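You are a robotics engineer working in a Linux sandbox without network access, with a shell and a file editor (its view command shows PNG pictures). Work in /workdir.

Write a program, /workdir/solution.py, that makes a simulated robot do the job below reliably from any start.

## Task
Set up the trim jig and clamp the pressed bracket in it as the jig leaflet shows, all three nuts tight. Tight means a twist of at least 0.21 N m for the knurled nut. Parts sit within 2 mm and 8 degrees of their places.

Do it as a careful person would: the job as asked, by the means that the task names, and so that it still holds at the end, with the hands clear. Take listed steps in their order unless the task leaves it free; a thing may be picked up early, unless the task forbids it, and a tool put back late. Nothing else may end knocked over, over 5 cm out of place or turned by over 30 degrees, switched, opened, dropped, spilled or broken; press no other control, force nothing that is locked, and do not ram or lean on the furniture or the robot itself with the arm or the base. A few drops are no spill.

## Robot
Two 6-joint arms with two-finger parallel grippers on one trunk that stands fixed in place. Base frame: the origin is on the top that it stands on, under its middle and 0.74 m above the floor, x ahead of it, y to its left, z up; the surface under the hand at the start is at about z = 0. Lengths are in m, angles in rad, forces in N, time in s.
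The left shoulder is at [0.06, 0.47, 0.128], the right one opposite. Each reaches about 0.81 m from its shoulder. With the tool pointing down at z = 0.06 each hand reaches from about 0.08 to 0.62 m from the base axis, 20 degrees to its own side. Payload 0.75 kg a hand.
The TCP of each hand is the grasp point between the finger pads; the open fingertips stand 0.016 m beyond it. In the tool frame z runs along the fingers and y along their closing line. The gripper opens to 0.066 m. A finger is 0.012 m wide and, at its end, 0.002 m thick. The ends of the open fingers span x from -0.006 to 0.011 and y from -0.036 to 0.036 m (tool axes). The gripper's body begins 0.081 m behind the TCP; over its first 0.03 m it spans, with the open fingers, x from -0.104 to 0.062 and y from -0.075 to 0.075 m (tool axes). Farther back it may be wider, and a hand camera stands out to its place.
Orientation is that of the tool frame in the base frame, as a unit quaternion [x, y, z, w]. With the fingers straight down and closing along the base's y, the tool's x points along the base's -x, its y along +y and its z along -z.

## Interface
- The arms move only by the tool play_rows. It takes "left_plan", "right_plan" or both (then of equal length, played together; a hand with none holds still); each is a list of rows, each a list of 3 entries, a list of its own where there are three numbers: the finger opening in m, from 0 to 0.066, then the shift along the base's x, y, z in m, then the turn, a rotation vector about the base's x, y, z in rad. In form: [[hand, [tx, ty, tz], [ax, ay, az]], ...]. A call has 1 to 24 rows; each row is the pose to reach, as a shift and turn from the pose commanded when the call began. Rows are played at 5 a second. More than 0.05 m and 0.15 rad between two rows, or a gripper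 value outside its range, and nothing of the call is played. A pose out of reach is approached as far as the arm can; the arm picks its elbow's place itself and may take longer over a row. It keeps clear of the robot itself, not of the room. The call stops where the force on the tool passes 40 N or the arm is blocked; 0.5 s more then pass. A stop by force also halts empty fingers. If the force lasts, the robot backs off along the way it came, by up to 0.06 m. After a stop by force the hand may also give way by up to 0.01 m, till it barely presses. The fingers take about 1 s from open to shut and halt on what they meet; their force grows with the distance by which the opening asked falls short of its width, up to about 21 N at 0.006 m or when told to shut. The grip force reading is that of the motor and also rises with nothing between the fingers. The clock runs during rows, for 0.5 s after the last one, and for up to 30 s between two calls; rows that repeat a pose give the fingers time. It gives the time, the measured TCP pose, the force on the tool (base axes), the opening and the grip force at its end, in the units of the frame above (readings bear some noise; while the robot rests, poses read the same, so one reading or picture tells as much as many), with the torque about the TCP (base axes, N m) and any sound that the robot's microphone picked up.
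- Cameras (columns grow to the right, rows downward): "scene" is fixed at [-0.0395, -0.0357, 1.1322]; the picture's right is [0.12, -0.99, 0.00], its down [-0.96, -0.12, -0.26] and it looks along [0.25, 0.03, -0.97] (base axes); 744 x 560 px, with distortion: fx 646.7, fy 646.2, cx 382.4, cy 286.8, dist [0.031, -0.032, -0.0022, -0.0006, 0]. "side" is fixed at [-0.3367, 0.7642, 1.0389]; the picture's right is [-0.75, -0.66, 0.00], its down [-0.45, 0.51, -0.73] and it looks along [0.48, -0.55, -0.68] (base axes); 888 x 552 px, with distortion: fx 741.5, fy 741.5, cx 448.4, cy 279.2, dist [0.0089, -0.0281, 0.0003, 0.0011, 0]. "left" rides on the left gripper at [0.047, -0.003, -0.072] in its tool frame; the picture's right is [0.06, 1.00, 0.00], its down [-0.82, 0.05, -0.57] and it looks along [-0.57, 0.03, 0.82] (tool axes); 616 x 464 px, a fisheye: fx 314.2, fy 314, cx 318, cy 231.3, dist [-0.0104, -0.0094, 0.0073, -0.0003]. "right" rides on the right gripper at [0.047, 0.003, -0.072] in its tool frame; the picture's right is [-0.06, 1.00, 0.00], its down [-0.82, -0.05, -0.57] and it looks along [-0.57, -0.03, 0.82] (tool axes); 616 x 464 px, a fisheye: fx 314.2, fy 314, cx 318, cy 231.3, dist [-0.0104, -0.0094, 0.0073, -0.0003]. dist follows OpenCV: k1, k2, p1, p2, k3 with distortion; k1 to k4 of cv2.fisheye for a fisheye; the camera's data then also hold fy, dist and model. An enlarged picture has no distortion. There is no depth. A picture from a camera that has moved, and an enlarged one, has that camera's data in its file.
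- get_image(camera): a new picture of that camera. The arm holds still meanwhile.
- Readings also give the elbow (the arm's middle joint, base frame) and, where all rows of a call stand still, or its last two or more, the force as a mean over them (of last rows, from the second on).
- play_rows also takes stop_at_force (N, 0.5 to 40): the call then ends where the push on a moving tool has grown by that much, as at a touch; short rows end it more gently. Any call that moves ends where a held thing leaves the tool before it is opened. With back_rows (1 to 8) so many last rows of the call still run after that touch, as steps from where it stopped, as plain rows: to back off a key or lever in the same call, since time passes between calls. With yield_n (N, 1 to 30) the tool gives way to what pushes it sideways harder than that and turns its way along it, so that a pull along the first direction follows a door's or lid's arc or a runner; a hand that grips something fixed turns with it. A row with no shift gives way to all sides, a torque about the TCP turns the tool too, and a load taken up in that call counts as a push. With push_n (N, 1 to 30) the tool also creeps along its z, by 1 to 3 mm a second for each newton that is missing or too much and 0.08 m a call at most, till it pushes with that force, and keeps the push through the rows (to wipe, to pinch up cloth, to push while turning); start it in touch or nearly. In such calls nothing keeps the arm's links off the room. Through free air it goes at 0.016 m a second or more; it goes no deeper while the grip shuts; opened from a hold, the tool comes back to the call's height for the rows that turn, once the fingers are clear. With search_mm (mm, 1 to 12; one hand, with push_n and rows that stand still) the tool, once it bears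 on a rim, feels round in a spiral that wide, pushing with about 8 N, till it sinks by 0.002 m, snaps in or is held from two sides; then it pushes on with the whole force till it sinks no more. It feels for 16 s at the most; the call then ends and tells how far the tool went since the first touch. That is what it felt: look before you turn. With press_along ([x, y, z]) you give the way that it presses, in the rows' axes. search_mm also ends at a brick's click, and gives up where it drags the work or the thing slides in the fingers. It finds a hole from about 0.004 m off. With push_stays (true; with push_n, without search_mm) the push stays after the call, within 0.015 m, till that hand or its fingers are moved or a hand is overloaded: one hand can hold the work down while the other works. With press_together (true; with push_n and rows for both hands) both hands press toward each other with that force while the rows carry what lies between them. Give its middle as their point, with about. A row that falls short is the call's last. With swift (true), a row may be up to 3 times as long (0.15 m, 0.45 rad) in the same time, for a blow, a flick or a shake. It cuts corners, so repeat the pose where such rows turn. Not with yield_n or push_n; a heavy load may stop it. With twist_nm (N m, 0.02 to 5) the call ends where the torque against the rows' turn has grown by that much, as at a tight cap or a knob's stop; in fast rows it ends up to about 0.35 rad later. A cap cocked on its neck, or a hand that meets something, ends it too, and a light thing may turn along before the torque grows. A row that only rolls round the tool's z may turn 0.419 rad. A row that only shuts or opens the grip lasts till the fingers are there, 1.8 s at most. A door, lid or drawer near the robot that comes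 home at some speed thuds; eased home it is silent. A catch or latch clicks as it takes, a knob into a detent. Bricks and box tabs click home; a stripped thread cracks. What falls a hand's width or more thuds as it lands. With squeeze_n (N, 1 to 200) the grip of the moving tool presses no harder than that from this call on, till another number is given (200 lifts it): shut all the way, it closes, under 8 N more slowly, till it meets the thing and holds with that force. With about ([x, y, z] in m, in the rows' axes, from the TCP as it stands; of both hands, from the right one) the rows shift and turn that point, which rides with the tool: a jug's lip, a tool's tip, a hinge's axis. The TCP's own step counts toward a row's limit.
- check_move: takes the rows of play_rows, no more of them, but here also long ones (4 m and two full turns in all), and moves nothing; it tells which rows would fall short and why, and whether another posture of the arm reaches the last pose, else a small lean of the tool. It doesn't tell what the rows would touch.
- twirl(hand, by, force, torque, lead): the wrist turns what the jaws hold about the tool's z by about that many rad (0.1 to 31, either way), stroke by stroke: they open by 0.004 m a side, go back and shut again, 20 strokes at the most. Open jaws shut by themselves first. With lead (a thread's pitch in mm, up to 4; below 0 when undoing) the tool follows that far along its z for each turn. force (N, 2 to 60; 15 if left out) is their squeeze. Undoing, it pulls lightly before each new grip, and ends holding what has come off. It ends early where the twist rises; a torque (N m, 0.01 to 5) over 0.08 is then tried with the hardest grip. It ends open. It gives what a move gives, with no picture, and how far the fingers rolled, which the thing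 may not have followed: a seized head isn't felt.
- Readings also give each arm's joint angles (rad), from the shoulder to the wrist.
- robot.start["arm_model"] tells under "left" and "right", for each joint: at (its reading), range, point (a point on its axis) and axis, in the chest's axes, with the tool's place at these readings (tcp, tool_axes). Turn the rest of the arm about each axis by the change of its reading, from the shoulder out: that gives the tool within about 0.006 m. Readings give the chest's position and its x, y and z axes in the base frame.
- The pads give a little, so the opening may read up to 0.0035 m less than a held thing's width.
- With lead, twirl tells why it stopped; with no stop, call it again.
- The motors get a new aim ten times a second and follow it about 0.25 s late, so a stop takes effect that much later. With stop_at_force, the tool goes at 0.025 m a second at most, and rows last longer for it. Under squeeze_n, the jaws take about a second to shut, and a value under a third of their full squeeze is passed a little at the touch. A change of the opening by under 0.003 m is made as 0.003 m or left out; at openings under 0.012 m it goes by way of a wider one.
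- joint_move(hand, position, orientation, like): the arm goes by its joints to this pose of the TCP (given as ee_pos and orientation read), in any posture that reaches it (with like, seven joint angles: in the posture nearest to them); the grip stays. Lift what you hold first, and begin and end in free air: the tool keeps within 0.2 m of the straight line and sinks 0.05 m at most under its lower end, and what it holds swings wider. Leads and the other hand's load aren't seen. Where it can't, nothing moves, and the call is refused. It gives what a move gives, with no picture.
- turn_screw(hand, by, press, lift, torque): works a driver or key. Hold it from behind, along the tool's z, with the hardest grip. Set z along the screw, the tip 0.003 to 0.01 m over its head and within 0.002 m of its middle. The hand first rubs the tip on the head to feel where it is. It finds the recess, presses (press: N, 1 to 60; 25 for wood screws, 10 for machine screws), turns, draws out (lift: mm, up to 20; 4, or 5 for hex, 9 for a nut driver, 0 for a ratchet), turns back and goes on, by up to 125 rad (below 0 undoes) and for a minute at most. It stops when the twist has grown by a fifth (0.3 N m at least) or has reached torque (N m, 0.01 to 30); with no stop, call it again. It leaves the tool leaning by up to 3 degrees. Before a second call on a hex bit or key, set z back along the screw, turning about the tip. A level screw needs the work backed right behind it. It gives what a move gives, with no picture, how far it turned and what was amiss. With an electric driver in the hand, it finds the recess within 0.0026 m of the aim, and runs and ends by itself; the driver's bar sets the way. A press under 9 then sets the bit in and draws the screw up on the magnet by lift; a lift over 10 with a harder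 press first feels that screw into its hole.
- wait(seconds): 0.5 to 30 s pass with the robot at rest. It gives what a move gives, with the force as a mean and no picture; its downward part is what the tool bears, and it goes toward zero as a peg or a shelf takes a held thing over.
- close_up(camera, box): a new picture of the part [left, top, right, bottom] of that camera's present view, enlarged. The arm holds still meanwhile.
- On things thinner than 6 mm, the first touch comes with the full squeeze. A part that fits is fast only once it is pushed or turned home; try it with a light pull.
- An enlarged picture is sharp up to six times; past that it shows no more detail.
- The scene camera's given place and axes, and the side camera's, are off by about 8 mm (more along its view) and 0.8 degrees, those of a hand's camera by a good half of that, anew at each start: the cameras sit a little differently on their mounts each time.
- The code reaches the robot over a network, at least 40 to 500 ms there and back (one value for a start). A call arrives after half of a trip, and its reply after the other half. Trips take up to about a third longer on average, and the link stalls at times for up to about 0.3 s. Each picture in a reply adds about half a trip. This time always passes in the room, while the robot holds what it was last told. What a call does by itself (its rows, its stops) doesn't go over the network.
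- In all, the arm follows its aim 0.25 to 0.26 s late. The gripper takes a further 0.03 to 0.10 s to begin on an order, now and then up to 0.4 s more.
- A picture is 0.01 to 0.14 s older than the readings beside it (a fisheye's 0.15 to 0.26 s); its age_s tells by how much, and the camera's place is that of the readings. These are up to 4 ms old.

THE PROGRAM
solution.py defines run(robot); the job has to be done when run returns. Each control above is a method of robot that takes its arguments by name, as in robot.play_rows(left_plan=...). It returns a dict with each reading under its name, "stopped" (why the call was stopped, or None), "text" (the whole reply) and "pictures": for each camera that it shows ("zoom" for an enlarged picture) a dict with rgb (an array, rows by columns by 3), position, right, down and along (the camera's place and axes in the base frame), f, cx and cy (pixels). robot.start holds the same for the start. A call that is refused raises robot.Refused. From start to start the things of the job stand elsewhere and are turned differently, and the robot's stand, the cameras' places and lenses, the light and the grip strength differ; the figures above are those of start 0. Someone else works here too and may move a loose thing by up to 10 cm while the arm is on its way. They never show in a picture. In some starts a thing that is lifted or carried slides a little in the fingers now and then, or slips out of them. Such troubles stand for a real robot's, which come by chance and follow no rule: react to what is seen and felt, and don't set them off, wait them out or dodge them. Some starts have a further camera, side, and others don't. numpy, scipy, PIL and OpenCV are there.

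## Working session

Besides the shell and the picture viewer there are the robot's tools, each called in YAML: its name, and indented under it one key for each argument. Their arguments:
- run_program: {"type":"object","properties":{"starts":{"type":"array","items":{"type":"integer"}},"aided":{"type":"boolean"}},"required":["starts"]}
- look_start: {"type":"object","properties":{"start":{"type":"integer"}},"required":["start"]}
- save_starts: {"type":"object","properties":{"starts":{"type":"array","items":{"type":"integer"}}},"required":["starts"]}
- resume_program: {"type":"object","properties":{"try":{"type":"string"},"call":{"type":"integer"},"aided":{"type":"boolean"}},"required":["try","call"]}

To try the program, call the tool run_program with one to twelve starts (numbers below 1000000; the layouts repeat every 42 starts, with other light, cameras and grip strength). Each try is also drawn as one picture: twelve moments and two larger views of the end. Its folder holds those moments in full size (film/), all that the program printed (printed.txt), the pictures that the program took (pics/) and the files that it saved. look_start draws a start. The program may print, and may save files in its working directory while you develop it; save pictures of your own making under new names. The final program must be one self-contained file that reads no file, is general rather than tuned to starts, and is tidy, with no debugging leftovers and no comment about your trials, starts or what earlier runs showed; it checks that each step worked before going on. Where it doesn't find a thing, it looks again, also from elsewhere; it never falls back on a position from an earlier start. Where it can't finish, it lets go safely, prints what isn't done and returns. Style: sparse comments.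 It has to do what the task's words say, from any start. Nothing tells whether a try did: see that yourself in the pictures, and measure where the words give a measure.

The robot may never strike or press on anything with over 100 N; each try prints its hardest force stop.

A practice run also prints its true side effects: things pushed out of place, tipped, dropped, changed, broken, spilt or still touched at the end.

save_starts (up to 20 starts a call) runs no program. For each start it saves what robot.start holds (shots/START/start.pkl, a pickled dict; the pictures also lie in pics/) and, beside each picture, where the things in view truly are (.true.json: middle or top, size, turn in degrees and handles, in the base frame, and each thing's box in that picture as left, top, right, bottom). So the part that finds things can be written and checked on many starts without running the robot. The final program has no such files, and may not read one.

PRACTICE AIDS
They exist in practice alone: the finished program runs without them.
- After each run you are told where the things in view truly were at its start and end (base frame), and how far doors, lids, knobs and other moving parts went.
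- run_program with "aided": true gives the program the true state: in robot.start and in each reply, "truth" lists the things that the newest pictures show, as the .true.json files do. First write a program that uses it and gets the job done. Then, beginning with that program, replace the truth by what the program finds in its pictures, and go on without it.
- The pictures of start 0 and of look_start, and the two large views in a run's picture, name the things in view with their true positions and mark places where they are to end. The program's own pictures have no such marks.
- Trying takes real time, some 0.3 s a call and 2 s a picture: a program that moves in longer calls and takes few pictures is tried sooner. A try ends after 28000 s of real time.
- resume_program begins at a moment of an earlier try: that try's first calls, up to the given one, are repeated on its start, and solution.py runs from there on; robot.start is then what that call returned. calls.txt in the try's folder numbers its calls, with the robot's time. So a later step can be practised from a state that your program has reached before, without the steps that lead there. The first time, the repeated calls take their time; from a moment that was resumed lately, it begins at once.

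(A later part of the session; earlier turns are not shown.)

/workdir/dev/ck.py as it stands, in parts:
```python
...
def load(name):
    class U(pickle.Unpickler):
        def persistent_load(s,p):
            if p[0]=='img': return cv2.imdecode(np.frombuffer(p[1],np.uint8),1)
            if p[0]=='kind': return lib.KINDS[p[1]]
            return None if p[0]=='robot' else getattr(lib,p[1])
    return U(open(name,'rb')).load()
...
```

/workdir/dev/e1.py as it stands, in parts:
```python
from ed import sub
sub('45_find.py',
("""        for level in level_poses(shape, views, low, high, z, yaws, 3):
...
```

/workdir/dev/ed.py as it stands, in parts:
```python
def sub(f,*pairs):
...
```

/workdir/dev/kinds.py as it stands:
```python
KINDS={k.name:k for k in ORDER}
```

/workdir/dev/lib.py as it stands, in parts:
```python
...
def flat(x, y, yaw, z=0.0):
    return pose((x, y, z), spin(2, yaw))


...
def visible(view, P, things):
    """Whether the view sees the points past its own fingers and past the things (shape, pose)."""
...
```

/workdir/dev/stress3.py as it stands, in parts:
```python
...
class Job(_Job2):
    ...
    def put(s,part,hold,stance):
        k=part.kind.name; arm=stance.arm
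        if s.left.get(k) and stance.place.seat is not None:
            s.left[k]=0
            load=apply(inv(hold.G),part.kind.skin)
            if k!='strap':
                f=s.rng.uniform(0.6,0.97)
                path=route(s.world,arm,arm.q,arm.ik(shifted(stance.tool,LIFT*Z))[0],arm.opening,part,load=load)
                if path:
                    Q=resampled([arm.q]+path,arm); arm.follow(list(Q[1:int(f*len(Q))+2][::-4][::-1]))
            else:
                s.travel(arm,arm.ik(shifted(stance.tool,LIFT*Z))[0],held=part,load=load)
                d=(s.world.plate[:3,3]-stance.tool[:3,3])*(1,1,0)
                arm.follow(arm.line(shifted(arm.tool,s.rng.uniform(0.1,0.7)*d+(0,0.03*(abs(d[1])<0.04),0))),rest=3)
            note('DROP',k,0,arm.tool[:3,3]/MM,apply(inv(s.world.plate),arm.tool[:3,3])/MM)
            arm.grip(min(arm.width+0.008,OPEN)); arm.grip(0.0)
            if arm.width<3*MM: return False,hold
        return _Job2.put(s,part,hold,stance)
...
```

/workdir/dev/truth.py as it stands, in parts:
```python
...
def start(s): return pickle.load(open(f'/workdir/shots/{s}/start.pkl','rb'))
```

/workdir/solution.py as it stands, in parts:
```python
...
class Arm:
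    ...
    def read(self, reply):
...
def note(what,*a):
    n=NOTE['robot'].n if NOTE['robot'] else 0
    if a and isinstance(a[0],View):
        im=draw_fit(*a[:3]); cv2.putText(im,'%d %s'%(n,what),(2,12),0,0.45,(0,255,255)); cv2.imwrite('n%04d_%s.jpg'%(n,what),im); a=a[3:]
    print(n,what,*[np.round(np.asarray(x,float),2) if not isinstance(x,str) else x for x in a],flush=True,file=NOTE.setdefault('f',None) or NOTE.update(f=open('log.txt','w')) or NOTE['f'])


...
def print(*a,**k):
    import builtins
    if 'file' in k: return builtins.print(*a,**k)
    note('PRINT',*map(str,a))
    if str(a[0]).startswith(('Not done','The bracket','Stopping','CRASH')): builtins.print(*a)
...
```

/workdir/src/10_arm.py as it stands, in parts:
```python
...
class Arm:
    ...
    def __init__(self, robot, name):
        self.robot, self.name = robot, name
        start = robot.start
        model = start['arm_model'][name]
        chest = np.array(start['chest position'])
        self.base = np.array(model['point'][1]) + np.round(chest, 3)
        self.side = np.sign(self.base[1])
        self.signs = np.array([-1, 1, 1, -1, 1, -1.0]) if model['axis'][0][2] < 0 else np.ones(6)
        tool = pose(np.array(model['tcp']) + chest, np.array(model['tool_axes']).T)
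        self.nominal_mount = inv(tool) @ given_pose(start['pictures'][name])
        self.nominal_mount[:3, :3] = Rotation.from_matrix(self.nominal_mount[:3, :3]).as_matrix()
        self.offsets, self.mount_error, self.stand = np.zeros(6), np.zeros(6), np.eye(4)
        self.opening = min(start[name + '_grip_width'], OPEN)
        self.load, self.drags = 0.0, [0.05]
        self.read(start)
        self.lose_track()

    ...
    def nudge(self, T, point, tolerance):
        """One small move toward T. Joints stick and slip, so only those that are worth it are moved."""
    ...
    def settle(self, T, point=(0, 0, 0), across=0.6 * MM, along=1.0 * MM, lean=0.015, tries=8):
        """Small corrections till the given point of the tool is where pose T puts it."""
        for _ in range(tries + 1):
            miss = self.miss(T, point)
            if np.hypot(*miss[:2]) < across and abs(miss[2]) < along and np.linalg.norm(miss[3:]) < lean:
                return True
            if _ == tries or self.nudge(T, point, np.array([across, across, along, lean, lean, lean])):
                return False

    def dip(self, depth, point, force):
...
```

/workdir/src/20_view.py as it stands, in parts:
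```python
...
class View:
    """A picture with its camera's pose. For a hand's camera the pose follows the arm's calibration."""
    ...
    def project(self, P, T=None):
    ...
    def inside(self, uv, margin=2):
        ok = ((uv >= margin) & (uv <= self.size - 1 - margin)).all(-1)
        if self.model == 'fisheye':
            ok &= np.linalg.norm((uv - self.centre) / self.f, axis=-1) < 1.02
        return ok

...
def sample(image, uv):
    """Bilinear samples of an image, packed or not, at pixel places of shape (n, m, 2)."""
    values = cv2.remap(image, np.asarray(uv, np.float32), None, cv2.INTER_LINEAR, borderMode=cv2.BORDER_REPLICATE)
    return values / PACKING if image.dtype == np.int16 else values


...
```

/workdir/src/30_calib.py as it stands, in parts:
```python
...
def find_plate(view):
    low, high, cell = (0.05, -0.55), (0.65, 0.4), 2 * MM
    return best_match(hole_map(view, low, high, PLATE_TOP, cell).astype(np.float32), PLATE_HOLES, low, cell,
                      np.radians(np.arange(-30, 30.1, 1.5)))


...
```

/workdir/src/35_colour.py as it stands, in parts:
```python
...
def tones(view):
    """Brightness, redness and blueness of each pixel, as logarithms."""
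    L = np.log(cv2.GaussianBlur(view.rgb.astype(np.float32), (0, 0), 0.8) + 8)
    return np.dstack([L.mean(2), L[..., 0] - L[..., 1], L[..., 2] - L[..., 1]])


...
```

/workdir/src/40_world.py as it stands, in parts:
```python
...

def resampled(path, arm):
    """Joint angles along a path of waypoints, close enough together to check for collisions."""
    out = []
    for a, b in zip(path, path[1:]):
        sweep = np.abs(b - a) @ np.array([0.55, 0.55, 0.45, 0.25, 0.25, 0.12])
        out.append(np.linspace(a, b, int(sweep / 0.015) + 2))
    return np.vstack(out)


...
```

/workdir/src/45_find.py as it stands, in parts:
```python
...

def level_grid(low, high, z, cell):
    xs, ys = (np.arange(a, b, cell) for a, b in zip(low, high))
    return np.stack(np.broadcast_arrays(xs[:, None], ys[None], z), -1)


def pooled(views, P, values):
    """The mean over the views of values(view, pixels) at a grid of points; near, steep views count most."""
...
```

```bash
cd /workdir; cat src/60_cell.py src/30_calib.py; cat dev/build.py
```

```text
# ---------------------------------------------------------------- the robot at its table

# Offset from the plate's middle (x, y toward the arm's side, z), then the tool's yaw, pitch and roll.
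CALIBRATION_POSES = [(0, 0.10, 0.22, 0, 0, 0), (0, 0.10, 0.16, -1.2, 0, 0), (0, 0.06, 0.14, 1.2, 0, 0),
                     (0, 0.06, 0.14, 2.6, 0, 0), (-0.04, 0, 0.135, 0, -0.5, 0), (0, 0.10, 0.135, 0, 0, 0.5),
                     (-0.03, 0.12, 0.135, -0.5, 0, -0.5), (0, 0.14, 0.18, 0.5, 0.2, 0), (0, 0.04, 0.18, -0.6, -0.3, 0.3)]
# Bearing from the shoulder toward the table's middle, distance, the tool's yaw and its backward lean.
SURVEY_POSES = [(44, 0.42, 90, 15), (62, 0.42, 90, 15), (80, 0.42, 90, 15), (60, 0.25, 0, 25), (25, 0.39, 0, 22),
                (5, 0.39, 0, 22), (15, 0.24, 0, 25), (8, 0.30, -90, 15), (33, 0.30, -90, 15), (58, 0.30, -90, 15),
                (83, 0.30, -90, 15), (-15, 0.39, 0, 22), (-22, 0.25, 0, 25)]


class Cell:
    """Moves the arms about and takes pictures with them."""

    def __init__(self, robot):
        self.robot = robot
        self.arms = [Arm(robot, 'left'), Arm(robot, 'right')]
        self.world = World(self.arms)
        self.busy = None

    @staticmethod
    def home(arm):
        return arm.ik(pose(arm.base * (1, 1, 0) + (0.22, 0, 0.25), DOWN))[0]

    def travel(self, arm, q, opening=None, held=None, load=None):
        if self.busy not in (None, arm):
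            other, self.busy = self.busy, None
            self.travel(other, self.home(other))
        self.busy = arm
        path = route(self.world, arm, arm.q, q, max(arm.opening, opening or 0), held, load=load)
        if path is None:
            raise Trouble('no free way for the %s arm' % arm.name)
        stopped = arm.follow(path, opening, rest=4)
        if stopped:
            raise Trouble('the %s arm was stopped: %s' % (arm.name, stopped))

    def look_from(self, arm, q):
        """A list with the picture from there, or an empty one if the arm does not get there."""
        try:
            self.travel(arm, q, OPEN)
        except Trouble as trouble:
            print('Leaving out a picture: %s.' % trouble)
            self.regain(self.busy)
            return []
        view = View(self.robot.get_image(camera=arm.name)['pictures'][arm.name], arm)
        arm.reading = view.reading
        return [view]

    def zoom(self, arm, points, margin=15):
        """An enlarged picture of these points."""
        lens = View(self.robot.start['pictures'][arm.name])
        uv = lens.project(np.reshape(points, (-1, 3)), arm.tool @ arm.mount)
        half = int(np.clip(np.ptp(uv, axis=0).max() / 2 + margin, 50, lens.size[1] / 2 - 1))
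        u, v = np.clip((uv.min(0) + uv.max(0)) / 2, half, lens.size - half).astype(int).tolist()
        reply = self.robot.close_up(camera=arm.name, box=[u - half, v - half, u + half, v + half])
        view = View(reply['pictures']['zoom'], arm)
        arm.reading = view.reading
        return view

    def look_around(self, p, distance=0.2):
        """Pictures of a place from several sides."""
        views = []
        for arm in sorted(self.arms, key=lambda arm: np.linalg.norm(arm.base - p)):
            bearing = np.arctan2(*(p - arm.base)[1::-1])
            for side in (-2.3, -0.8, 0.8, 2.3):
                options = [view_poses(arm, p, distance + extra, steepness, bearing + side * np.array([1, 0.8, 0.6]))
                           for extra in (0, 0.05) for steepness in (1.05, 1.3, 0.8, 1.5)]
                q, margin = arm.ik(np.concatenate(options))
                for option in q[margin > 0]:
                    if self.world.room(arm, option, OPEN)[0] > 0.015 and route(self.world, arm, arm.q, option, OPEN):
                        views += self.look_from(arm, option)
                        break
            if len(views) >= 3:
                break
        return views

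    def regain(self, arm):
        """After a mishap: lifts the hand into free air and sets its commanded pose anew."""
        q = raised(arm, arm.q, 0.05 if arm.tool[2, 3] < 0.12 else 0)
        if q is not None:
            arm.follow([q])
            with suppress(self.robot.Refused):
                arm.sync(q)

    def calibrate(self):
        for arm in self.arms:
            arm.sync(self.home(arm))
        _, plate = find_plate(View(self.robot.get_image(camera='scene')['pictures']['scene']))
        calibration, views = Calibration(self.arms, plate), []
        self.world.fixtures = {PLATE: plate, LEAFLET_RANGE: plate @ at(180, 0)}
        for arm in self.arms:
            used = 0
            for dx, dy, z, yaw, pitch, roll in CALIBRATION_POSES:
                p = calibration.plate[:3, 3] + (dx, dy * arm.side, z)
                A = spin(2, np.arctan2(*(p - arm.base)[1::-1]))
                R = A @ spin(0, roll) @ spin(1, pitch) @ spin(2, yaw * arm.side) @ DOWN
                q, margin = arm.ik(pose(p - np.arange(0, 0.2, 0.01)[:, None] * A[:, 0], R))
                for view in self.look_from(arm, q[(margin > 0).argmax()]):
                    views.append(view)
                    used += calibration.add(view, 0.2 if used < 2 else 0.1)
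                if used == 7:
                    break
            if used < 4:
                raise Trouble('the %s camera does not find the plate' % arm.name)
            views += self.survey(arm)
        self.world.fixtures[PLATE] = calibration.plate
        for view in views:
            view.update()
        for arm in self.arms:
            learn_tints(arm, [view for view in views if view.arm is arm], self.world.plate)
        return views

    def survey(self, arm, height=0.22):
        views = []
        for bearing, distance, yaw, lean in SURVEY_POSES:
            A = spin(2, np.radians(-arm.side * bearing))
            R = A @ spin(2, np.radians(-arm.side * yaw)) @ spin(1, np.radians(lean)) @ DOWN
            p = arm.base * (1, 1, 0) + A[:, 0] * distance + height * Z
            q, margin = arm.ik(pose(p, R))
            if margin > 0 and p[1] < self.world.table[1, 1] and self.world.room(arm, q, OPEN)[0] > 0.015:
                views += self.look_from(arm, q)
        return views
# ---------------------------------------------------------------- calibration

def hole_map(view, low, high, z, cell=1.5 * MM):
    """How much each place on the level z looks like the middle of a dark hole."""
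    grey, seen = plan_view(view, np.log(view.grey() + 4), low, high, z, cell)
    core = cv2.GaussianBlur(grey, (0, 0), 2.5 * MM / cell)
    ring = disc(26 * MM / cell).astype(np.float32)
    ring[cv2.distanceTransform(np.pad(ring, 1).astype(np.uint8), cv2.DIST_L2, 3)[1:-1, 1:-1] > 1.5] = 0
    darkest = cv2.erode(cv2.GaussianBlur(grey, (0, 0), 1.0), ring.astype(np.uint8))
    return cv2.GaussianBlur(np.clip(darkest - core, 0, 0.4) * seen / 0.4, (0, 0), 1.5 * MM / cell)


def find_plate(view):
    low, high, cell = (0.05, -0.55), (0.65, 0.4), 2 * MM
    return best_match(hole_map(view, low, high, PLATE_TOP, cell).astype(np.float32), PLATE_HOLES, low, cell,
                      np.radians(np.arange(-30, 30.1, 1.5)))


def dark_spots(view, size):
    """Middles of the dark, round spots of about the given size in pixels."""
    grey = view.grey()
    around = cv2.morphologyEx(grey, cv2.MORPH_CLOSE, disc(2 * size))
    n, labels, stats, middles = cv2.connectedComponentsWithStats((grey < 0.68 * around).astype(np.uint8))
    spots = []
    for i in np.flatnonzero((stats[:, 4] > max(12, 0.08 * size ** 2)) & (stats[:, 4] < 2 * size ** 2)):
        x, y, w, h, area = stats[i]
        spread = np.linalg.eigvalsh(np.cov(np.nonzero(labels[y:y + h, x:x + w] == i)))
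        if area > 0.95 * 4 * np.pi * np.sqrt(max(spread.prod(), 0)) and spread[1] < 4 * spread[0]:
            spots.append(middles[i])
    spots = np.reshape(spots, (-1, 2))
    return spots[view.inside(spots, size * 0.7)]


def match_holes(view, holes, doubt):
    """Pairs holes with dark spots in a view whose direction is off by up to doubt (rad)."""
    spots = dark_spots(view, min(14 * MM * view.f[0] / abs(view.eye[2] - PLATE_TOP), 60))
    best = (0, np.zeros(0, int), np.zeros((0, 2)))
    if len(spots) < 5:
        return best[1:]
    seen, known = view.rays(spots), unit(holes - view.eye)
    spacing = 0.048 * view.scale(holes.mean(0))
    tried = []
    for j, i in zip(*np.nonzero(seen @ known.T > np.cos(doubt))):
        w = np.cross(seen[j], known[i]) @ view.T[:3, :3]
        if any(np.linalg.norm(w - old) < 0.015 for old in tried):
            continue
        tried.append(w)
        x = np.r_[0, 0, 0, w]
        for reach in (0.25 * spacing, 0.15 * spacing, 0.08 * spacing, 2.0, 1.0):
            uv = view.project(holes, view.T @ twist(x))
            gaps = np.linalg.norm(uv[:, None] - spots, axis=2)
            found = np.flatnonzero(gaps.min(1) < reach)
            if len(found) < 5:
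                break
            paired = spots[gaps.argmin(1)[found]]
            J = np.stack([(view.project(holes[found], view.T @ twist(x + d)) - uv[found]).ravel() / 1e-5
                          for d in np.eye(6) * 1e-5], 1)
            x = x + np.linalg.solve(J.T @ J + np.diag([300] * 3 + [10] * 3), J.T @ (paired - uv[found]).ravel())
        else:
            score = len(found) - np.linalg.norm(x[:3]) / 0.02 - np.linalg.norm(x[3:]) / 0.08
            if score > best[0]:
                best = score, found, paired
    return best[1:]


class Calibration:
    """Fits joint offsets, camera mounts, the arms' feet and the plate's place to the holes that the hands see."""

    def __init__(self, arms, plate):
        self.arms, self.plate, self.sightings = arms, plate, []
        self.prior = np.r_[plate[:2, 3], yaw_of(plate), np.zeros(17 * len(arms))]
        one_arm = [0.025, 0.006, 0.007, 0.06, 0.025, 0.06] + [0.005] * 3 + [0.006] * 3 + [0.004, 0.004, 0.002, 0.007, 0.007]
        self.spread = np.r_[0.015, 0.015, 0.02, one_arm * len(arms)]
        self.x = self.prior.copy()

    def use(self, x):
        self.plate = flat(*x[:3])
        for arm, values in zip(self.arms, x[3:].reshape(-1, 17)):
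            arm.offsets, arm.mount_error = values[:6].copy(), values[6:12].copy()
            foot = pose(arm.base * (1, 1, 0))
            arm.stand = foot @ twist(np.r_[values[12:], 0]) @ inv(foot)
        for view, _, _ in self.sightings:
            view.update()

    def misses(self):
        return [view.project(apply(self.plate, holes)) - spots for view, holes, spots in self.sightings]

    def add(self, view, doubt):
        found, spots = match_holes(view, apply(self.plate, PLATE_HOLES), doubt)
        if len(found) < 7:
            return False
        self.sightings.append((view, PLATE_HOLES[found], spots))
        before = self.x
        self.fit()
        if max(np.median(np.linalg.norm(m, axis=1)) for m in self.misses()) > 1.5:
            self.sightings.pop()
            self.x = before
            self.use(before)
            view.update()
            return False
        return True

    def fit(self):
        def residuals(x):
            self.use(x)
            misses = np.concatenate(self.misses()).ravel() / 0.5
            return np.r_[misses / (1 + misses ** 2 / 4) ** 0.25, (x - self.prior) / self.spread]

        self.x = least_squares(residuals, self.x, x_scale=self.spread, max_nfev=15, ftol=1e-4).x
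        self.use(self.x)
import sys,glob,os
os.chdir('/workdir')
parts=sorted(glob.glob('src/*.py'))
src='\n\n'.join(open(f).read().rstrip('\n')+'\n' for f in parts)
open('dev/lib.py','w').write(src+open('dev/kinds.py').read())
for f in sys.argv[1:]: src+='\n\n'+open(f).read()
open('solution.py','w').write(src)
compile(src,'solution.py','exec'); print(len(src.splitlines()),'lines')
```

```bash
cd /workdir; python3 - <<'E'
s=open('dev/build.py').read()
s=s.replace("for f in sys.argv[1:]:","if not sys.argv[1:]:\n    import re\n    src=re.sub(r'(?m)^ *note\\(.*\\n','',src)\nfor f in sys.argv[1:]:")
open('dev/build.py','w').write(s)
E
python3 dev/build.py; grep -n -E "\bnote\(|\bdesc\(" solution.py; cat > dev/unused.py <<'E'
import ast,re,collections
src=open('/workdir/solution.py').read(); t=ast.parse(src)
uses=collections.Counter()
for n in ast.walk(t):
    if isinstance(n,ast.Name) and isinstance(n.ctx,ast.Load): uses[n.id]+=1
    if isinstance(n,ast.Attribute) and isinstance(n.ctx,ast.Load): uses[n.attr]+=1
    if isinstance(n,ast.keyword) and n.arg: uses['kw:'+n.arg]+=1
for n in ast.walk(t):
    if isinstance(n,(ast.FunctionDef,ast.ClassDef)) and not uses[n.name] and not n.name.startswith('__'): print('def',n.name)
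    if isinstance(n,(ast.Import,ast.ImportFrom)):
        for a in n.names:
            if not uses[a.asname or a.name]: print('import',a.name)
    if isinstance(n,ast.Attribute) and isinstance(n.ctx,ast.Store) and not uses[n.attr]: print('attr',n.attr,n.lineno)
for n in t.body:
    if isinstance(n,ast.Assign):
        for x in ast.walk(n):
            if isinstance(x,ast.Name) and isinstance(x.ctx,ast.Store) and not uses[x.id]: print('global',x.id)
for f in ast.walk(t):
    if isinstance(f,ast.FunctionDef):
        loads={x.id for x in ast.walk(f) if isinstance(x,ast.Name) and isinstance(x.ctx,ast.Load)}
        for x in ast.walk(f):
            if isinstance(x,ast.Name) and isinstance(x.ctx,ast.Store) and x.id not in loads and x.id!='_': print('local',f.name,x.id,x.lineno)
        for a in f.args.args:
            if a.arg not in loads and a.arg!='self': print('arg',f.name,a.arg)
print('long',[(i+1,len(l)) for i,l in enumerate(src.splitlines()) if len(l)>132])
E
python3 dev/unused.py; cat src/20_view.py src/35_colour.py
```

```text
2301 lines
def run
local dark_spots n 765
arg resampled arm
local level_poses score 1291
local level_poses score 1297
arg edges eye
local __init__ M 1431
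local __init__ M 1437
long []
# ---------------------------------------------------------------- pictures

PACKING = np.float32(4096)


def given_pose(picture):
    return pose(picture['position'], np.column_stack([picture[k] for k in ('right', 'down', 'along')]))


class View:
    """A picture with its camera's pose. For a hand's camera the pose follows the arm's calibration."""

    def __init__(self, picture, arm=None):
        self.rgb, self.arm = picture['rgb'], arm
        self.size = np.array(self.rgb.shape[1::-1])
        self.f = np.array([picture['f'], picture.get('fy', picture['f'])])
        self.centre = np.array([picture['cx'], picture['cy']])
        self.model, self.dist = picture.get('model'), picture.get('dist')
        self.T = given_pose(picture)
        self.cache = {}
        if arm:
            self.reading, self.width = arm.plain_ik(self.T @ inv(arm.nominal_mount))[0], arm.width
            self.update()

    def update(self):
        self.tool = self.arm.fk(self.reading + self.arm.offsets)
        self.T = self.tool @ self.arm.mount

    @property
    def eye(self):
        return self.T[:3, 3]

    def project(self, P, T=None):
        T = self.T if T is None else T
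        C = (np.asarray(P) - T[:3, 3]) @ T[:3, :3]
        if self.model == 'fisheye':
            r = np.maximum(np.hypot(C[..., 0], C[..., 1]), 1e-9)
            a = np.minimum(np.arctan2(r, C[..., 2]), 1.5)
            k, s = self.dist, a * a
            xy = C[..., :2] * (a * (1 + s * (k[0] + s * (k[1] + s * (k[2] + s * k[3])))) / r)[..., None]
        else:
            xy = C[..., :2] / np.maximum(C[..., 2:], 1e-4)
            if self.model:
                k1, k2, p1, p2, k3 = self.dist
                x, y, s = xy[..., 0], xy[..., 1], np.minimum((xy ** 2).sum(-1), 1.2)
                g = 1 + s * (k1 + s * (k2 + s * k3))
                xy = np.stack([x * g + 2 * p1 * x * y + p2 * (s + 2 * x * x),
                               y * g + 2 * p2 * x * y + p1 * (s + 2 * y * y)], -1)
        return xy * self.f + self.centre

    def rays(self, uv):
        uv = np.asarray(uv, float).reshape(-1, 1, 2)
        K = np.array([[self.f[0], 0, self.centre[0]], [0, self.f[1], self.centre[1]], [0, 0, 1]])
        undistort = cv2.fisheye.undistortPoints if self.model == 'fisheye' else cv2.undistortPoints
        xy = undistort(uv, K, np.array(self.dist, float) if self.model else None).reshape(-1, 2)
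        return unit(np.c_[xy, np.ones(len(xy))]) @ self.T[:3, :3].T

    def inside(self, uv, margin=2):
        ok = ((uv >= margin) & (uv <= self.size - 1 - margin)).all(-1)
        if self.model == 'fisheye':
            ok &= np.linalg.norm((uv - self.centre) / self.f, axis=-1) < 1.02
        return ok

    def scale(self, p):
        """Pixels per metre at point p."""
        return self.f[0] / np.linalg.norm(p - self.eye)

    def grey(self):
        return cv2.GaussianBlur(self.rgb.astype(np.float32).mean(2), (0, 0), 0.6)

    def smooth(self):
        if 'smooth' not in self.cache:
            self.cache['smooth'] = packed(np.log(cv2.GaussianBlur(self.rgb.astype(np.float32), (0, 0), 0.8) + 25))
        return self.cache['smooth']

    def grain(self):
        """The usual step between near pixels where there is no edge."""
        if 'grain' not in self.cache:
            image = self.smooth()[::3] / PACKING
            steps = np.linalg.norm(image[:, 2:] - image[:, :-2], axis=2)
            self.cache['grain'] = max(float(np.median(steps[steps > 0])), 0.006)
        return self.cache['grain']


def packed(image):
    return (image * PACKING).astype(np.int16)


def sample(image, uv):
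    """Bilinear samples of an image, packed or not, at pixel places of shape (n, m, 2)."""
    values = cv2.remap(image, np.asarray(uv, np.float32), None, cv2.INTER_LINEAR, borderMode=cv2.BORDER_REPLICATE)
    return values / PACKING if image.dtype == np.int16 else values


def disc(n):
    return cv2.getStructuringElement(cv2.MORPH_ELLIPSE, (int(n) | 1, int(n) | 1))


def plan_view(view, image, low, high, z, cell):
    """The image as seen from above on the level z; rows run along x, columns along y."""
    xs, ys = (np.arange(a, b, cell) for a, b in zip(low, high))
    P = np.stack(np.broadcast_arrays(xs[:, None], ys[None], z), -1)
    uv = view.project(P)
    return sample(image, uv), view.inside(uv)


def best_match(score, points, low, cell, yaws):
    """The place and yaw at which the given plane points collect the highest mean score."""
    pad = int(np.linalg.norm(points[:, :2], axis=1).max() / cell) + 2
    padded = np.pad(score, pad)
    best = (-np.inf, None)
    for yaw in yaws:
        total = np.zeros_like(score)
        for i, j in np.round(points @ spin(2, yaw)[:2].T / cell).astype(int) + pad:
            total += padded[i:i + score.shape[0], j:j + score.shape[1]]
        at = np.unravel_index(total.argmax(), total.shape)
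        if total[at] / len(points) > best[0]:
            best = total[at] / len(points), flat(*(np.array(low) + np.array(at) * cell), yaw)
    return best
# ---------------------------------------------------------------- colours

def ramp(x, low, high):
    return np.clip((x - low) / (high - low), 0, 1)


def tones(view):
    """Brightness, redness and blueness of each pixel, as logarithms."""
    L = np.log(cv2.GaussianBlur(view.rgb.astype(np.float32), (0, 0), 0.8) + 8)
    return np.dstack([L.mean(2), L[..., 0] - L[..., 1], L[..., 2] - L[..., 1]])


def free_pixels(view):
    """1 where the picture shows neither the hand's own fingers nor the lens's rim."""
    if 'free' not in view.cache:
        uv = np.stack(np.meshgrid(*(np.arange(3, n, 6.0) for n in view.size)), -1)
        free = visible(view, view.eye + 0.2 * view.rays(uv), []).reshape(uv.shape[:2]).astype(np.uint8)
        view.cache['free'] = cv2.resize(cv2.erode(free, disc(3)), tuple(view.size.tolist()))
    return view.cache['free']


def learn_tints(arm, views, plate):
    """Notes how the grey plate and the wooden table look to this hand's camera."""
    grid = np.stack(np.meshgrid(np.linspace(-1, 1, 12), np.linspace(-1, 1, 12), 1.0), -1).reshape(-1, 3)
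    on_plate = apply(plate, grid * (0.1, 0.13, PLATE_TOP))
    on_table = grid * (0.25, 0.14, 0) + (0.36, 0.42 * arm.side, 0)
    arm.tints = []
    for P in (on_plate, on_table):
        seen = [sample(tones(v), v.project(P[ok])[None])[0] for v in views if (ok := visible(v, P, [])).any()]
        arm.tints.append(np.vstack(seen))
    grey, wood = arm.tints
    arm.tints = np.median(grey, 0), np.median(wood[wood[:, 2] < np.percentile(wood[:, 2], 40)], 0)


def colour_map(view, colour):
    """How much each pixel has this colour, from -1 to 1; 0 where it cannot be told."""
    if colour not in view.cache:
        grey, wood = view.arm.tints
        light, red, blue = np.moveaxis(tones(view) - grey * np.float32((0, 1, 1)), -1, 0)
        wooden = blue / (wood - grey)[2]
        reddish, bluish = ramp(red + 0.4 * blue, 0.22, 0.42), ramp(blue - red, 0.08, 0.28)
        if colour == 'red':
            chance = reddish
        elif colour == 'blue':
            chance = bluish
        elif colour == 'brass':
            chance = np.maximum(ramp(wooden, 1.15, 1.5) * (1 - reddish), ramp(wood[0] - light, -0.35, -0.5) / 2)
        else:
            size = int(min(0.04 * view.f[0] / view.eye[2], 400))
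            around = cv2.morphologyEx(np.ascontiguousarray(light), cv2.MORPH_CLOSE, np.ones((size, size), np.uint8))
            chance = ramp(around - light - 0.55 * np.maximum(wooden, 0), 0.15, 0.42) * (1 - reddish) * (1 - bluish)
        view.cache[colour] = packed((2 * chance - 1) * free_pixels(view))
    return view.cache[colour]
```

```bash
cd /workdir/dev; grep -n "settle(" ../src/*.py | grep -v "^\S* *arm.settle\|def settle"; grep -n "best_match\|plan_view(\|find_plate" ../src/*.py | cut -c1-140; cat > e_tmp.py <<'E'
from ed import sub
sub('30_calib.py',("    n, labels, stats, middles =","    _, labels, stats, middles ="))
sub('40_world.py',("def resampled(path, arm):","def resampled(path):"),("resampled(path, arm)\n","resampled(path)\n"))
sub('10_arm.py',
("""        for _ in range(tries + 1):
            miss = self.miss(T, point)
            if np.hypot(*miss[:2]) < across and abs(miss[2]) < along and np.linalg.norm(miss[3:]) < lean:
                return True
            if _ == tries or self.nudge(T, point, np.array([across, across, along, lean, lean, lean])):
                return False
""","""        for _ in range(tries):
            miss = self.miss(T, point)
            there = np.hypot(*miss[:2]) < across and abs(miss[2]) < along and np.linalg.norm(miss[3:]) < lean
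            if there or self.nudge(T, point, np.array([across, across, along, lean, lean, lean])):
                return
"""),
("        self.load, self.drags = 0.0, [0.05]\n","        self.load, self.drags, self.tints = 0.0, [0.05], None\n"))
sub('20_view.py',
("""def plan_view(view, image, low, high, z, cell):
    \"\"\"The image as seen from above on the level z; rows run along x, columns along y.\"\"\"
    xs, ys = (np.arange(a, b, cell) for a, b in zip(low, high))
    P = np.stack(np.broadcast_arrays(xs[:, None], ys[None], z), -1)
    uv = view.project(P)
    return sample(image, uv), view.inside(uv)
""","""def level_grid(low, high, z, cell):
    \"\"\"Points on the level z; rows run along x, columns along y.\"\"\"
    xs, ys = (np.arange(a, b, cell) for a, b in zip(low, high))
    return np.stack(np.broadcast_arrays(xs[:, None], ys[None], z), -1)
"""),
("""        at = np.unravel_index(total.argmax(), total.shape)
        if total[at] / len(points) > best[0]:
            best = total[at] / len(points), flat(*(np.array(low) + np.array(at) * cell), yaw)
    return best
""","""        if total.max() > best[0]:
            best = total.max(), flat(*(np.array(np.unravel_index(total.argmax(), total.shape)) * cell + low), yaw)
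    return best[1]
"""))
sub('45_find.py',
("""def level_grid(low, high, z, cell):
    xs, ys = (np.arange(a, b, cell) for a, b in zip(low, high))
    return np.stack(np.broadcast_arrays(xs[:, None], ys[None], z), -1)


""",""))
sub('30_calib.py',
("    grey, seen = plan_view(view, np.log(view.grey() + 4), low, high, z, cell)\n",
 "    uv = view.project(level_grid(low, high, z, cell))\n    grey, seen = sample(np.log(view.grey() + 4), uv), view.inside(uv)\n"))
sub('60_cell.py',("        _, plate = find_plate(","        plate = find_plate("))
sub('35_colour.py',
("""    arm.tints = []
    for P in (on_plate, on_table):
        seen = [sample(tones(v), v.project(P[ok])[None])[0] for v in views if (ok := visible(v, P, [])).any()]
        arm.tints.append(np.vstack(seen))
    grey, wood = arm.tints
""","""    grey, wood = (np.vstack([sample(tones(v), v.project(P[ok])[None])[0] for v in views if (ok := visible(v, P, [])).any()])
                  for P in (on_plate, on_table))
"""))
E
python3 e_tmp.py; sed -i 's/resampled(\[arm.q\]+path,arm)/resampled([arm.q]+path)/' stress*.py; cd ..; python3 dev/build.py; python3 dev/unused.py; cd dev; python3 - <<'E'
from ck import *
for s in (0,7,13,22):
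    st=pickle.load(open('../shots/%d/start.pkl'%s,'rb'))
    print(find_plate(View(st['pictures']['scene']))[:3,3])
E
python3 m20.py 3 2>&1 | tail -2
```

```text
../src/20_view.py:99:def plan_view(view, image, low, high, z, cell):
../src/20_view.py:107:def best_match(score, points, low, cell, yaws):
../src/30_calib.py:5:    grey, seen = plan_view(view, np.log(view.grey() + 4), low, high, z, cell)
../src/30_calib.py:13:def find_plate(view):
../src/30_calib.py:15:    return best_match(hole_map(view, low, high, PLATE_TOP, cell).astype(np.float32), PLATE_HOLES, low, cell,
../src/60_cell.py:89:        _, plate = find_plate(View(self.robot.get_image(camera='scene')['pictures']['scene']))
2290 lines
def run
local level_poses score 1280
local level_poses score 1286
arg edges eye
local __init__ M 1420
local __init__ M 1426
long []
[ 0.33 -0.03  0.  ]
[ 0.34 -0.04  0.  ]
[ 0.33 -0.05  0.  ]
[ 0.26 -0.09  0.  ]
nut          tilt  90 cost 2.53 0.8s r(224,-302,21 t31 o34)>r(269,37,83 t62 o42)
cpu 31.164550792
```

```bash
cd /workdir; rm -rf keep/src_045; cp -r src keep/src_045; cp solution.py keep/solution_045.py
tail -5 solution.py
```

```text
        print('Stopping: %s.' % trouble)
    with suppress(Trouble, robot.Refused):
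        job.leave()
    undone = job.undone()
    print('Not done: %s.' % ', '.join(undone) if undone else 'The bracket is clamped and all three nuts are tight.')
```

run_program:
  starts: [210,211,212,213,214,215,216,217,218,219,220,221]

```text
start 210: the simulator could not run this start; take another

start 211: the program ran to its end; ended at 1281 s after 595 calls; force stops 0; side effects: none; picture: runs/045_start211/film.png
truly, at the start (base frame, m): black rest button middle [0.079, 0.245, 0.016], turned 57.0 degrees; black rest button middle [0.352, 0.403, 0.016], turned -81.0 degrees; black rest button middle [0.489, 0.316, 0.016], turned 169.0 degrees; brass locating pin middle [0.091, 0.024, 0.023], turned -134.0 degrees; brass locating pin middle [0.179, 0.367, 0.023], turned -147.0 degrees; red guide post middle [0.422, 0.34, 0.036], turned 57.0 degrees; red guide post middle [0.475, 0.085, 0.036], turned 115.0 degrees; blue heel post middle [0.172, 0.197, 0.02], turned 61.0 degrees; blue heel post middle [0.225, 0.398, 0.02], turned -175.0 degrees; blue heel post middle [0.223, 0.302, 0.02], turned 36.0 degrees; pressed seat bracket middle [0.414, -0.508, 0.015], turned 22.0 degrees; clamp strap middle [0.431, -0.277, 0.02], turned -99.0 degrees; thick washer middle [0.35, -0.264, 0.017], turned -99.0 degrees; clamp strap middle [0.424, -0.323, 0.02], turned -99.0 degrees; thick washer middle [0.343, -0.31, 0.017], turned -99.0 degrees; clamp strap middle [0.416, -0.368, 0.02], turned -99.0 degrees
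truly, at the end (base frame, m): black rest button middle [0.303, -0.146, 0.022], turned -48.0 degrees; black rest button middle [0.367, -0.05, 0.022], turned -110.0 degrees; black rest button middle [0.303, 0.046, 0.022], turned -176.0 degrees; brass locating pin middle [0.367, -0.146, 0.029], turned -120.0 degrees; brass locating pin middle [0.367, 0.046, 0.029], turned -12.0 degrees; red guide post middle [0.335, 0.078, 0.042], turned 57.0 degrees; red guide post middle [0.335, -0.178, 0.042], turned 145.0 degrees; blue heel post middle [0.239, -0.146, 0.026], turned 0.0 degrees; blue heel post middle [0.431, -0.05, 0.026], turned -56.0 degrees; blue heel post middle [0.239, 0.046, 0.026], turned -160.0 degrees; pressed seat bracket middle [0.336, -0.05, 0.052], turned -90.0 degrees; clamp strap middle [0.269, -0.146, 0.045], turned -90.0 degrees; thick washer middle [0.271, 0.047, 0.052], turned -142.0 degrees; clamp strap middle [0.401, -0.051, 0.045], turned 90.0 degrees; thick washer middle [0.399, -0.05, 0.052], turned -54.0 degrees; clamp strap middle [0.268, 0.046, 0.045], turned -90.0 degrees
The bracket is clamped and all three nuts are tight.

start 212: the program ran to its end; ended at 1276 s after 614 calls; force stops 0; side effects: none; picture: runs/045_start212/film.png
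truly, at the start (base frame, m): black rest button middle [0.097, 0.004, 0.016], turned -73.0 degrees; black rest button middle [0.187, -0.013, 0.016], turned -144.0 degrees; black rest button middle [0.18, -0.121, 0.011], turned -88.0 degrees; brass locating pin middle [0.126, 0.157, 0.023], turned 159.0 degrees; brass locating pin middle [0.597, 0.274, 0.023], turned 29.0 degrees; red guide post middle [0.471, 0.391, 0.036], turned -18.0 degrees; red guide post middle [0.469, 0.118, 0.036], turned 77.0 degrees; blue heel post middle [0.471, 0.077, 0.02], turned 176.0 degrees; blue heel post middle [0.197, 0.163, 0.02], turned 161.0 degrees; blue heel post middle [0.284, 0.323, 0.02], turned -40.0 degrees; pressed seat bracket middle [0.328, -0.485, 0.015], turned 147.0 degrees; clamp strap middle [0.413, -0.238, 0.02], turned -85.0 degrees; thick washer middle [0.332, -0.246, 0.017], turned -85.0 degrees; clamp strap middle [0.417, -0.284, 0.02], turned -85.0 degrees; thick washer middle [0.336, -0.292, 0.017], turned -82.0 degrees; clamp strap middle [0.422, -0.33, 0.02], turned -85.0 degrees
truly, at the end (base frame, m): black rest button middle [0.303, 0.046, 0.022], turned -13.0 degrees; black rest button middle [0.303, -0.146, 0.022], turned -159.0 degrees; black rest button middle [0.367, -0.05, 0.022], turned 94.0 degrees; brass locating pin middle [0.367, 0.046, 0.029], turned -113.0 degrees; brass locating pin middle [0.367, -0.146, 0.029], turned 0.0 degrees; red guide post middle [0.335, 0.078, 0.042], turned -18.0 degrees; red guide post middle [0.335, -0.178, 0.042], turned 91.0 degrees; blue heel post middle [0.431, -0.05, 0.026], turned 131.0 degrees; blue heel post middle [0.239, -0.146, 0.026], turned 101.0 degrees; blue heel post middle [0.239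, 0.046, 0.026], turned 142.0 degrees; pressed seat bracket middle [0.334, -0.05, 0.052], turned -90.0 degrees; clamp strap middle [0.268, -0.146, 0.045], turned -90.0 degrees; thick washer middle [0.398, -0.05, 0.052], turned 104.0 degrees; clamp strap middle [0.4, -0.05, 0.045], turned 90.0 degrees; thick washer middle [0.271, 0.046, 0.052], turned 124.0 degrees; clamp strap middle [0.269, 0.046, 0.045], turned -90.0 degrees
The bracket is clamped and all three nuts are tight.

start 213: the simulator could not run this start; take another

start 214: the program ran to its end; ended at 1382 s after 667 calls; force stops 4, the hardest at 50 N; side effects: none; picture: runs/045_start214/film.png
truly, at the start (base frame, m): black rest button middle [0.099, 0.128, 0.016], turned 41.0 degrees; black rest button middle [0.474, -0.023, 0.016], turned -45.0 degrees; black rest button middle [0.386, 0.362, 0.016], turned -110.0 degrees; brass locating pin middle [0.204, 0.013, 0.023], turned 47.0 degrees; brass locating pin middle [0.547, 0.237, 0.023], turned 130.0 degrees; red guide post middle [0.152, 0.008, 0.036], turned 111.0 degrees; red guide post middle [0.487, 0.256, 0.036], turned 57.0 degrees; blue heel post middle [0.239, 0.331, 0.02], turned -147.0 degrees; blue heel post middle [0.493, 0.089, 0.011], turned -90.0 degrees; blue heel post middle [0.5, 0.187, 0.011], turned -87.0 degrees; pressed seat bracket middle [0.433, -0.483, 0.015], turned -12.0 degrees; clamp strap middle [0.404, -0.272, 0.02], turned -88.0 degrees; thick washer middle [0.322, -0.274, 0.017], turned -89.0 degrees; clamp strap middle [0.405, -0.318, 0.02], turned -89.0 degrees; thick washer middle [0.323, -0.32, 0.017], turned -89.0 degrees; clamp strap middle [0.406, -0.364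, 0.02], turned -89.0 degrees
truly, at the end (base frame, m): black rest button middle [0.303, -0.146, 0.022], turned -93.0 degrees; black rest button middle [0.367, -0.05, 0.022], turned -75.0 degrees; black rest button middle [0.303, 0.046, 0.022], turned -110.0 degrees; brass locating pin middle [0.367, -0.146, 0.029], turned -163.0 degrees; brass locating pin middle [0.367, 0.046, 0.029], turned 100.0 degrees; red guide post middle [0.335, 0.078, 0.042], turned 111.0 degrees; red guide post middle [0.335, -0.178, 0.042], turned -18.0 degrees; blue heel post middle [0.239, 0.046, 0.026], turned -147.0 degrees; blue heel post middle [0.431, -0.05, 0.026], turned -33.0 degrees; blue heel post middle [0.239, -0.146, 0.026], turned 179.0 degrees; pressed seat bracket middle [0.335, -0.05, 0.052], turned -90.0 degrees; clamp strap middle [0.268, -0.146, 0.045], turned -90.0 degrees; thick washer middle [0.399, -0.05, 0.052], turned 105.0 degrees; clamp strap middle [0.401, -0.05, 0.045], turned 90.0 degrees; thick washer middle [0.271, 0.046, 0.052], turned -166.0 degrees; clamp strap middle [0.269, 0.047, 0.045], turned -90.0 degrees
Recovering: the right arm was stopped: stopped in row 4 (right hand): the force on the tool passed its limit at 50 N (the readings are from after the stop); the commanded pose is now the measured one.
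The bracket is clamped and all three nuts are tight.

start 215: the program ran to its end; ended at 1485 s after 768 calls; force stops 0; side effects: none; picture: runs/045_start215/film.png
truly, at the start (base frame, m): black rest button middle [0.48, 0.124, 0.016], turned -105.0 degrees; black rest button middle [0.398, 0.389, 0.016], turned 73.0 degrees; black rest button middle [0.49, 0.038, 0.011], turned 89.0 degrees; brass locating pin middle [0.394, 0.336, 0.023], turned -66.0 degrees; brass locating pin middle [0.178, -0.015, 0.023], turned -29.0 degrees; red guide post middle [0.186, 0.218, 0.036], turned -77.0 degrees; red guide post middle [0.477, -0.182, 0.036], turned 22.0 degrees; blue heel post middle [0.116, 0.132, 0.02], turned 128.0 degrees; blue heel post middle [0.469, -0.083, 0.02], turned -27.0 degrees; blue heel post middle [0.544, 0.203, 0.02], turned 134.0 degrees; pressed seat bracket middle [0.354, -0.498, 0.015], turned 54.0 degrees; clamp strap middle [0.409, -0.249, 0.02], turned -90.0 degrees; thick washer middle [0.327, -0.249, 0.017], turned -90.0 degrees; clamp strap middle [0.409, -0.295, 0.02], turned -90.0 degrees; thick washer middle [0.327, -0.295, 0.017], turned -90.0 degrees; clamp strap middle [0.409, -0.341, 0.02], turned -90.0 degrees
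truly, at the end (base frame, m): black rest button middle [0.367, -0.05, 0.022], turned -134.0 degrees; black rest button middle [0.303, 0.046, 0.022], turned 59.0 degrees; black rest button middle [0.303, -0.146, 0.022], turned 168.0 degrees; brass locating pin middle [0.367, 0.046, 0.029], turned 94.0 degrees; brass locating pin middle [0.367, -0.146, 0.029], turned -45.0 degrees; red guide post middle [0.335, 0.078, 0.042], turned -78.0 degrees; red guide post middle [0.335, -0.178, 0.042], turned -38.0 degrees; blue heel post middle [0.239, 0.046, 0.026], turned -41.0 degrees; blue heel post middle [0.239, -0.146, 0.026], turned 139.0 degrees; blue heel post middle [0.431, -0.05, 0.026], turned -167.0 degrees; pressed seat bracket middle [0.335, -0.05, 0.052], turned -90.0 degrees; clamp strap middle [0.269, -0.145, 0.045], turned -90.0 degrees; thick washer middle [0.399, -0.049, 0.052], turned -75.0 degrees; clamp strap middle [0.269, 0.046, 0.045], turned -90.0 degrees; thick washer middle [0.271, -0.146, 0.052], turned 75.0 degrees; clamp strap middle [0.401, -0.05, 0.045], turned 90.0 degrees
Recovering: the locating pin is not where it should be.
Setting the strap down: the right arm was stopped: stopped in row 5 (right hand): the held thing left the tool; the commanded pose is now the measured one.
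Recovering: the strap is not where it should be.
The bracket is clamped and all three nuts are tight.

start 216: the program ran to its end; ended at 1924 s after 831 calls; force stops 0; side effects: none; picture: runs/045_start216/film.png
truly, at the start (base frame, m): black rest button middle [0.42, 0.375, 0.016], turned 147.0 degrees; black rest button middle [0.373, 0.115, 0.016], turned 124.0 degrees; black rest button middle [0.293, 0.366, 0.016], turned -130.0 degrees; brass locating pin middle [0.565, 0.214, 0.023], turned -44.0 degrees; brass locating pin middle [0.219, 0.133, 0.023], turned -171.0 degrees; red guide post middle [0.139, 0.072, 0.036], turned 150.0 degrees; red guide post middle [0.214, 0.206, 0.036], turned 16.0 degrees; blue heel post middle [0.437, 0.329, 0.02], turned -41.0 degrees; blue heel post middle [0.099, 0.221, 0.02], turned 48.0 degrees; blue heel post middle [0.322, 0.114, 0.018], turned -171.0 degrees; pressed seat bracket middle [0.324, -0.43, 0.015], turned -2.0 degrees; clamp strap middle [0.359, -0.244, 0.02], turned -88.0 degrees; thick washer middle [0.277, -0.246, 0.017], turned -89.0 degrees; clamp strap middle [0.36, -0.29, 0.02], turned -89.0 degrees; thick washer middle [0.278, -0.292, 0.017], turned -89.0 degrees; clamp strap middle [0.362, -0.336, 0.02], turned -89.0 degrees
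truly, at the end (base frame, m): black rest button middle [0.367, -0.05, 0.022], turned 117.0 degrees; black rest button middle [0.373, 0.115, 0.016], turned 124.0 degrees; black rest button middle [0.303, 0.046, 0.022], turned 50.0 degrees; brass locating pin middle [0.565, 0.214, 0.023], turned -44.0 degrees; brass locating pin middle [0.219, 0.133, 0.023], turned -171.0 degrees; red guide post middle [0.139, 0.072, 0.036], turned 150.0 degrees; red guide post middle [0.214, 0.206, 0.036], turned 16.0 degrees; blue heel post middle [0.437, 0.329, 0.02], turned -41.0 degrees; blue heel post middle [0.099, 0.221, 0.02], turned 48.0 degrees; blue heel post middle [0.322, 0.114, 0.018], turned -171.0 degrees; pressed seat bracket middle [0.324, -0.43, 0.015], turned -2.0 degrees; clamp strap middle [0.359, -0.244, 0.02], turned -88.0 degrees; thick washer middle [0.277, -0.246, 0.017], turned -89.0 degrees; clamp strap middle [0.36, -0.29, 0.02], turned -89.0 degrees; thick washer middle [0.278, -0.292, 0.017], turned -89.0 degrees; clamp strap middle [0.362, -0.336, 0.02], turned -89.0 degrees
Recovering: the rest button is not where it should be.
Recovering: the rest button is not where it should be.
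Stopping: not every rest button could be put in its place.
Not done: 1 x rest button to be seated, 2 x locating pin to be seated, 3 x heel post to be seated, 2 x guide post to be seated, 1 x bracket to be seated, 3 x strap to be seated, 3 x washer to be seated, 3 x nut to be seated, 3 x nut to be tightened.

start 217: the simulator could not run this start; take another

start 218: the simulator could not run this start; take another

start 219: the simulator could not run this start; take another

start 220: the simulator could not run this start; take another

start 221: the simulator could not run this start; take another
```

```bash
cd /workdir; free -m; df -h /workdir /tmp | tail -2; for r in runs/045_*; do echo $r $(ls $r | tr '\n' ' ') $(ls $r/pics 2>/dev/null | wc -l); done; ps aux --sort=-rss | head -5 | cut -c1-150; cat /sys/fs/cgroup/memory.events /sys/fs/cgroup/memory.max /sys/fs/cgroup/memory.peak 2>/dev/null; dmesg 2>/dev/null | tail -5
```

```text
               total        used        free      shared  buff/cache   available
Mem:            3984         362        3498          13         368        3621
Swap:              0           0           0
/dev/vda        252G  8.4G   73G  11% /
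/dev/vda        252G  8.4G   73G  11% /
runs/045_start210 pics printed.txt solution.py 94
runs/045_start211 calls.txt film film.png pics printed.txt solution.py 230
runs/045_start212 calls.txt film film.png pics printed.txt solution.py 232
runs/045_start213 pics printed.txt solution.py 100
runs/045_start214 calls.txt film film.png pics printed.txt solution.py 238
runs/045_start215 calls.txt film film.png pics printed.txt solution.py 286
runs/045_start216 calls.txt film film.png pics printed.txt solution.py 732
runs/045_start217 pics printed.txt solution.py 88
runs/045_start218 pics printed.txt solution.py 90
runs/045_start219 pics printed.txt solution.py 92
runs/045_start220 pics printed.txt solution.py 84
runs/045_start221 pics printed.txt solution.py 96
USER       PID %CPU %MEM    VSZ   RSS TTY      STAT START   TIME COMMAND
root         1  0.4  0.3  66620 14404 ?        S<Ll 07:06   4:42 /process_api --firecracker-init --addr 0.0.0.0:2024 --max-ws-buffer-size 32768 --bloc
agent    16429  0.0  0.1   7112  4224 ?        R    22:48   0:00 ps aux --sort=-rss
agent    16345  0.0  0.0   7696  3448 ?        S    22:48   0:00 sleep 20
```

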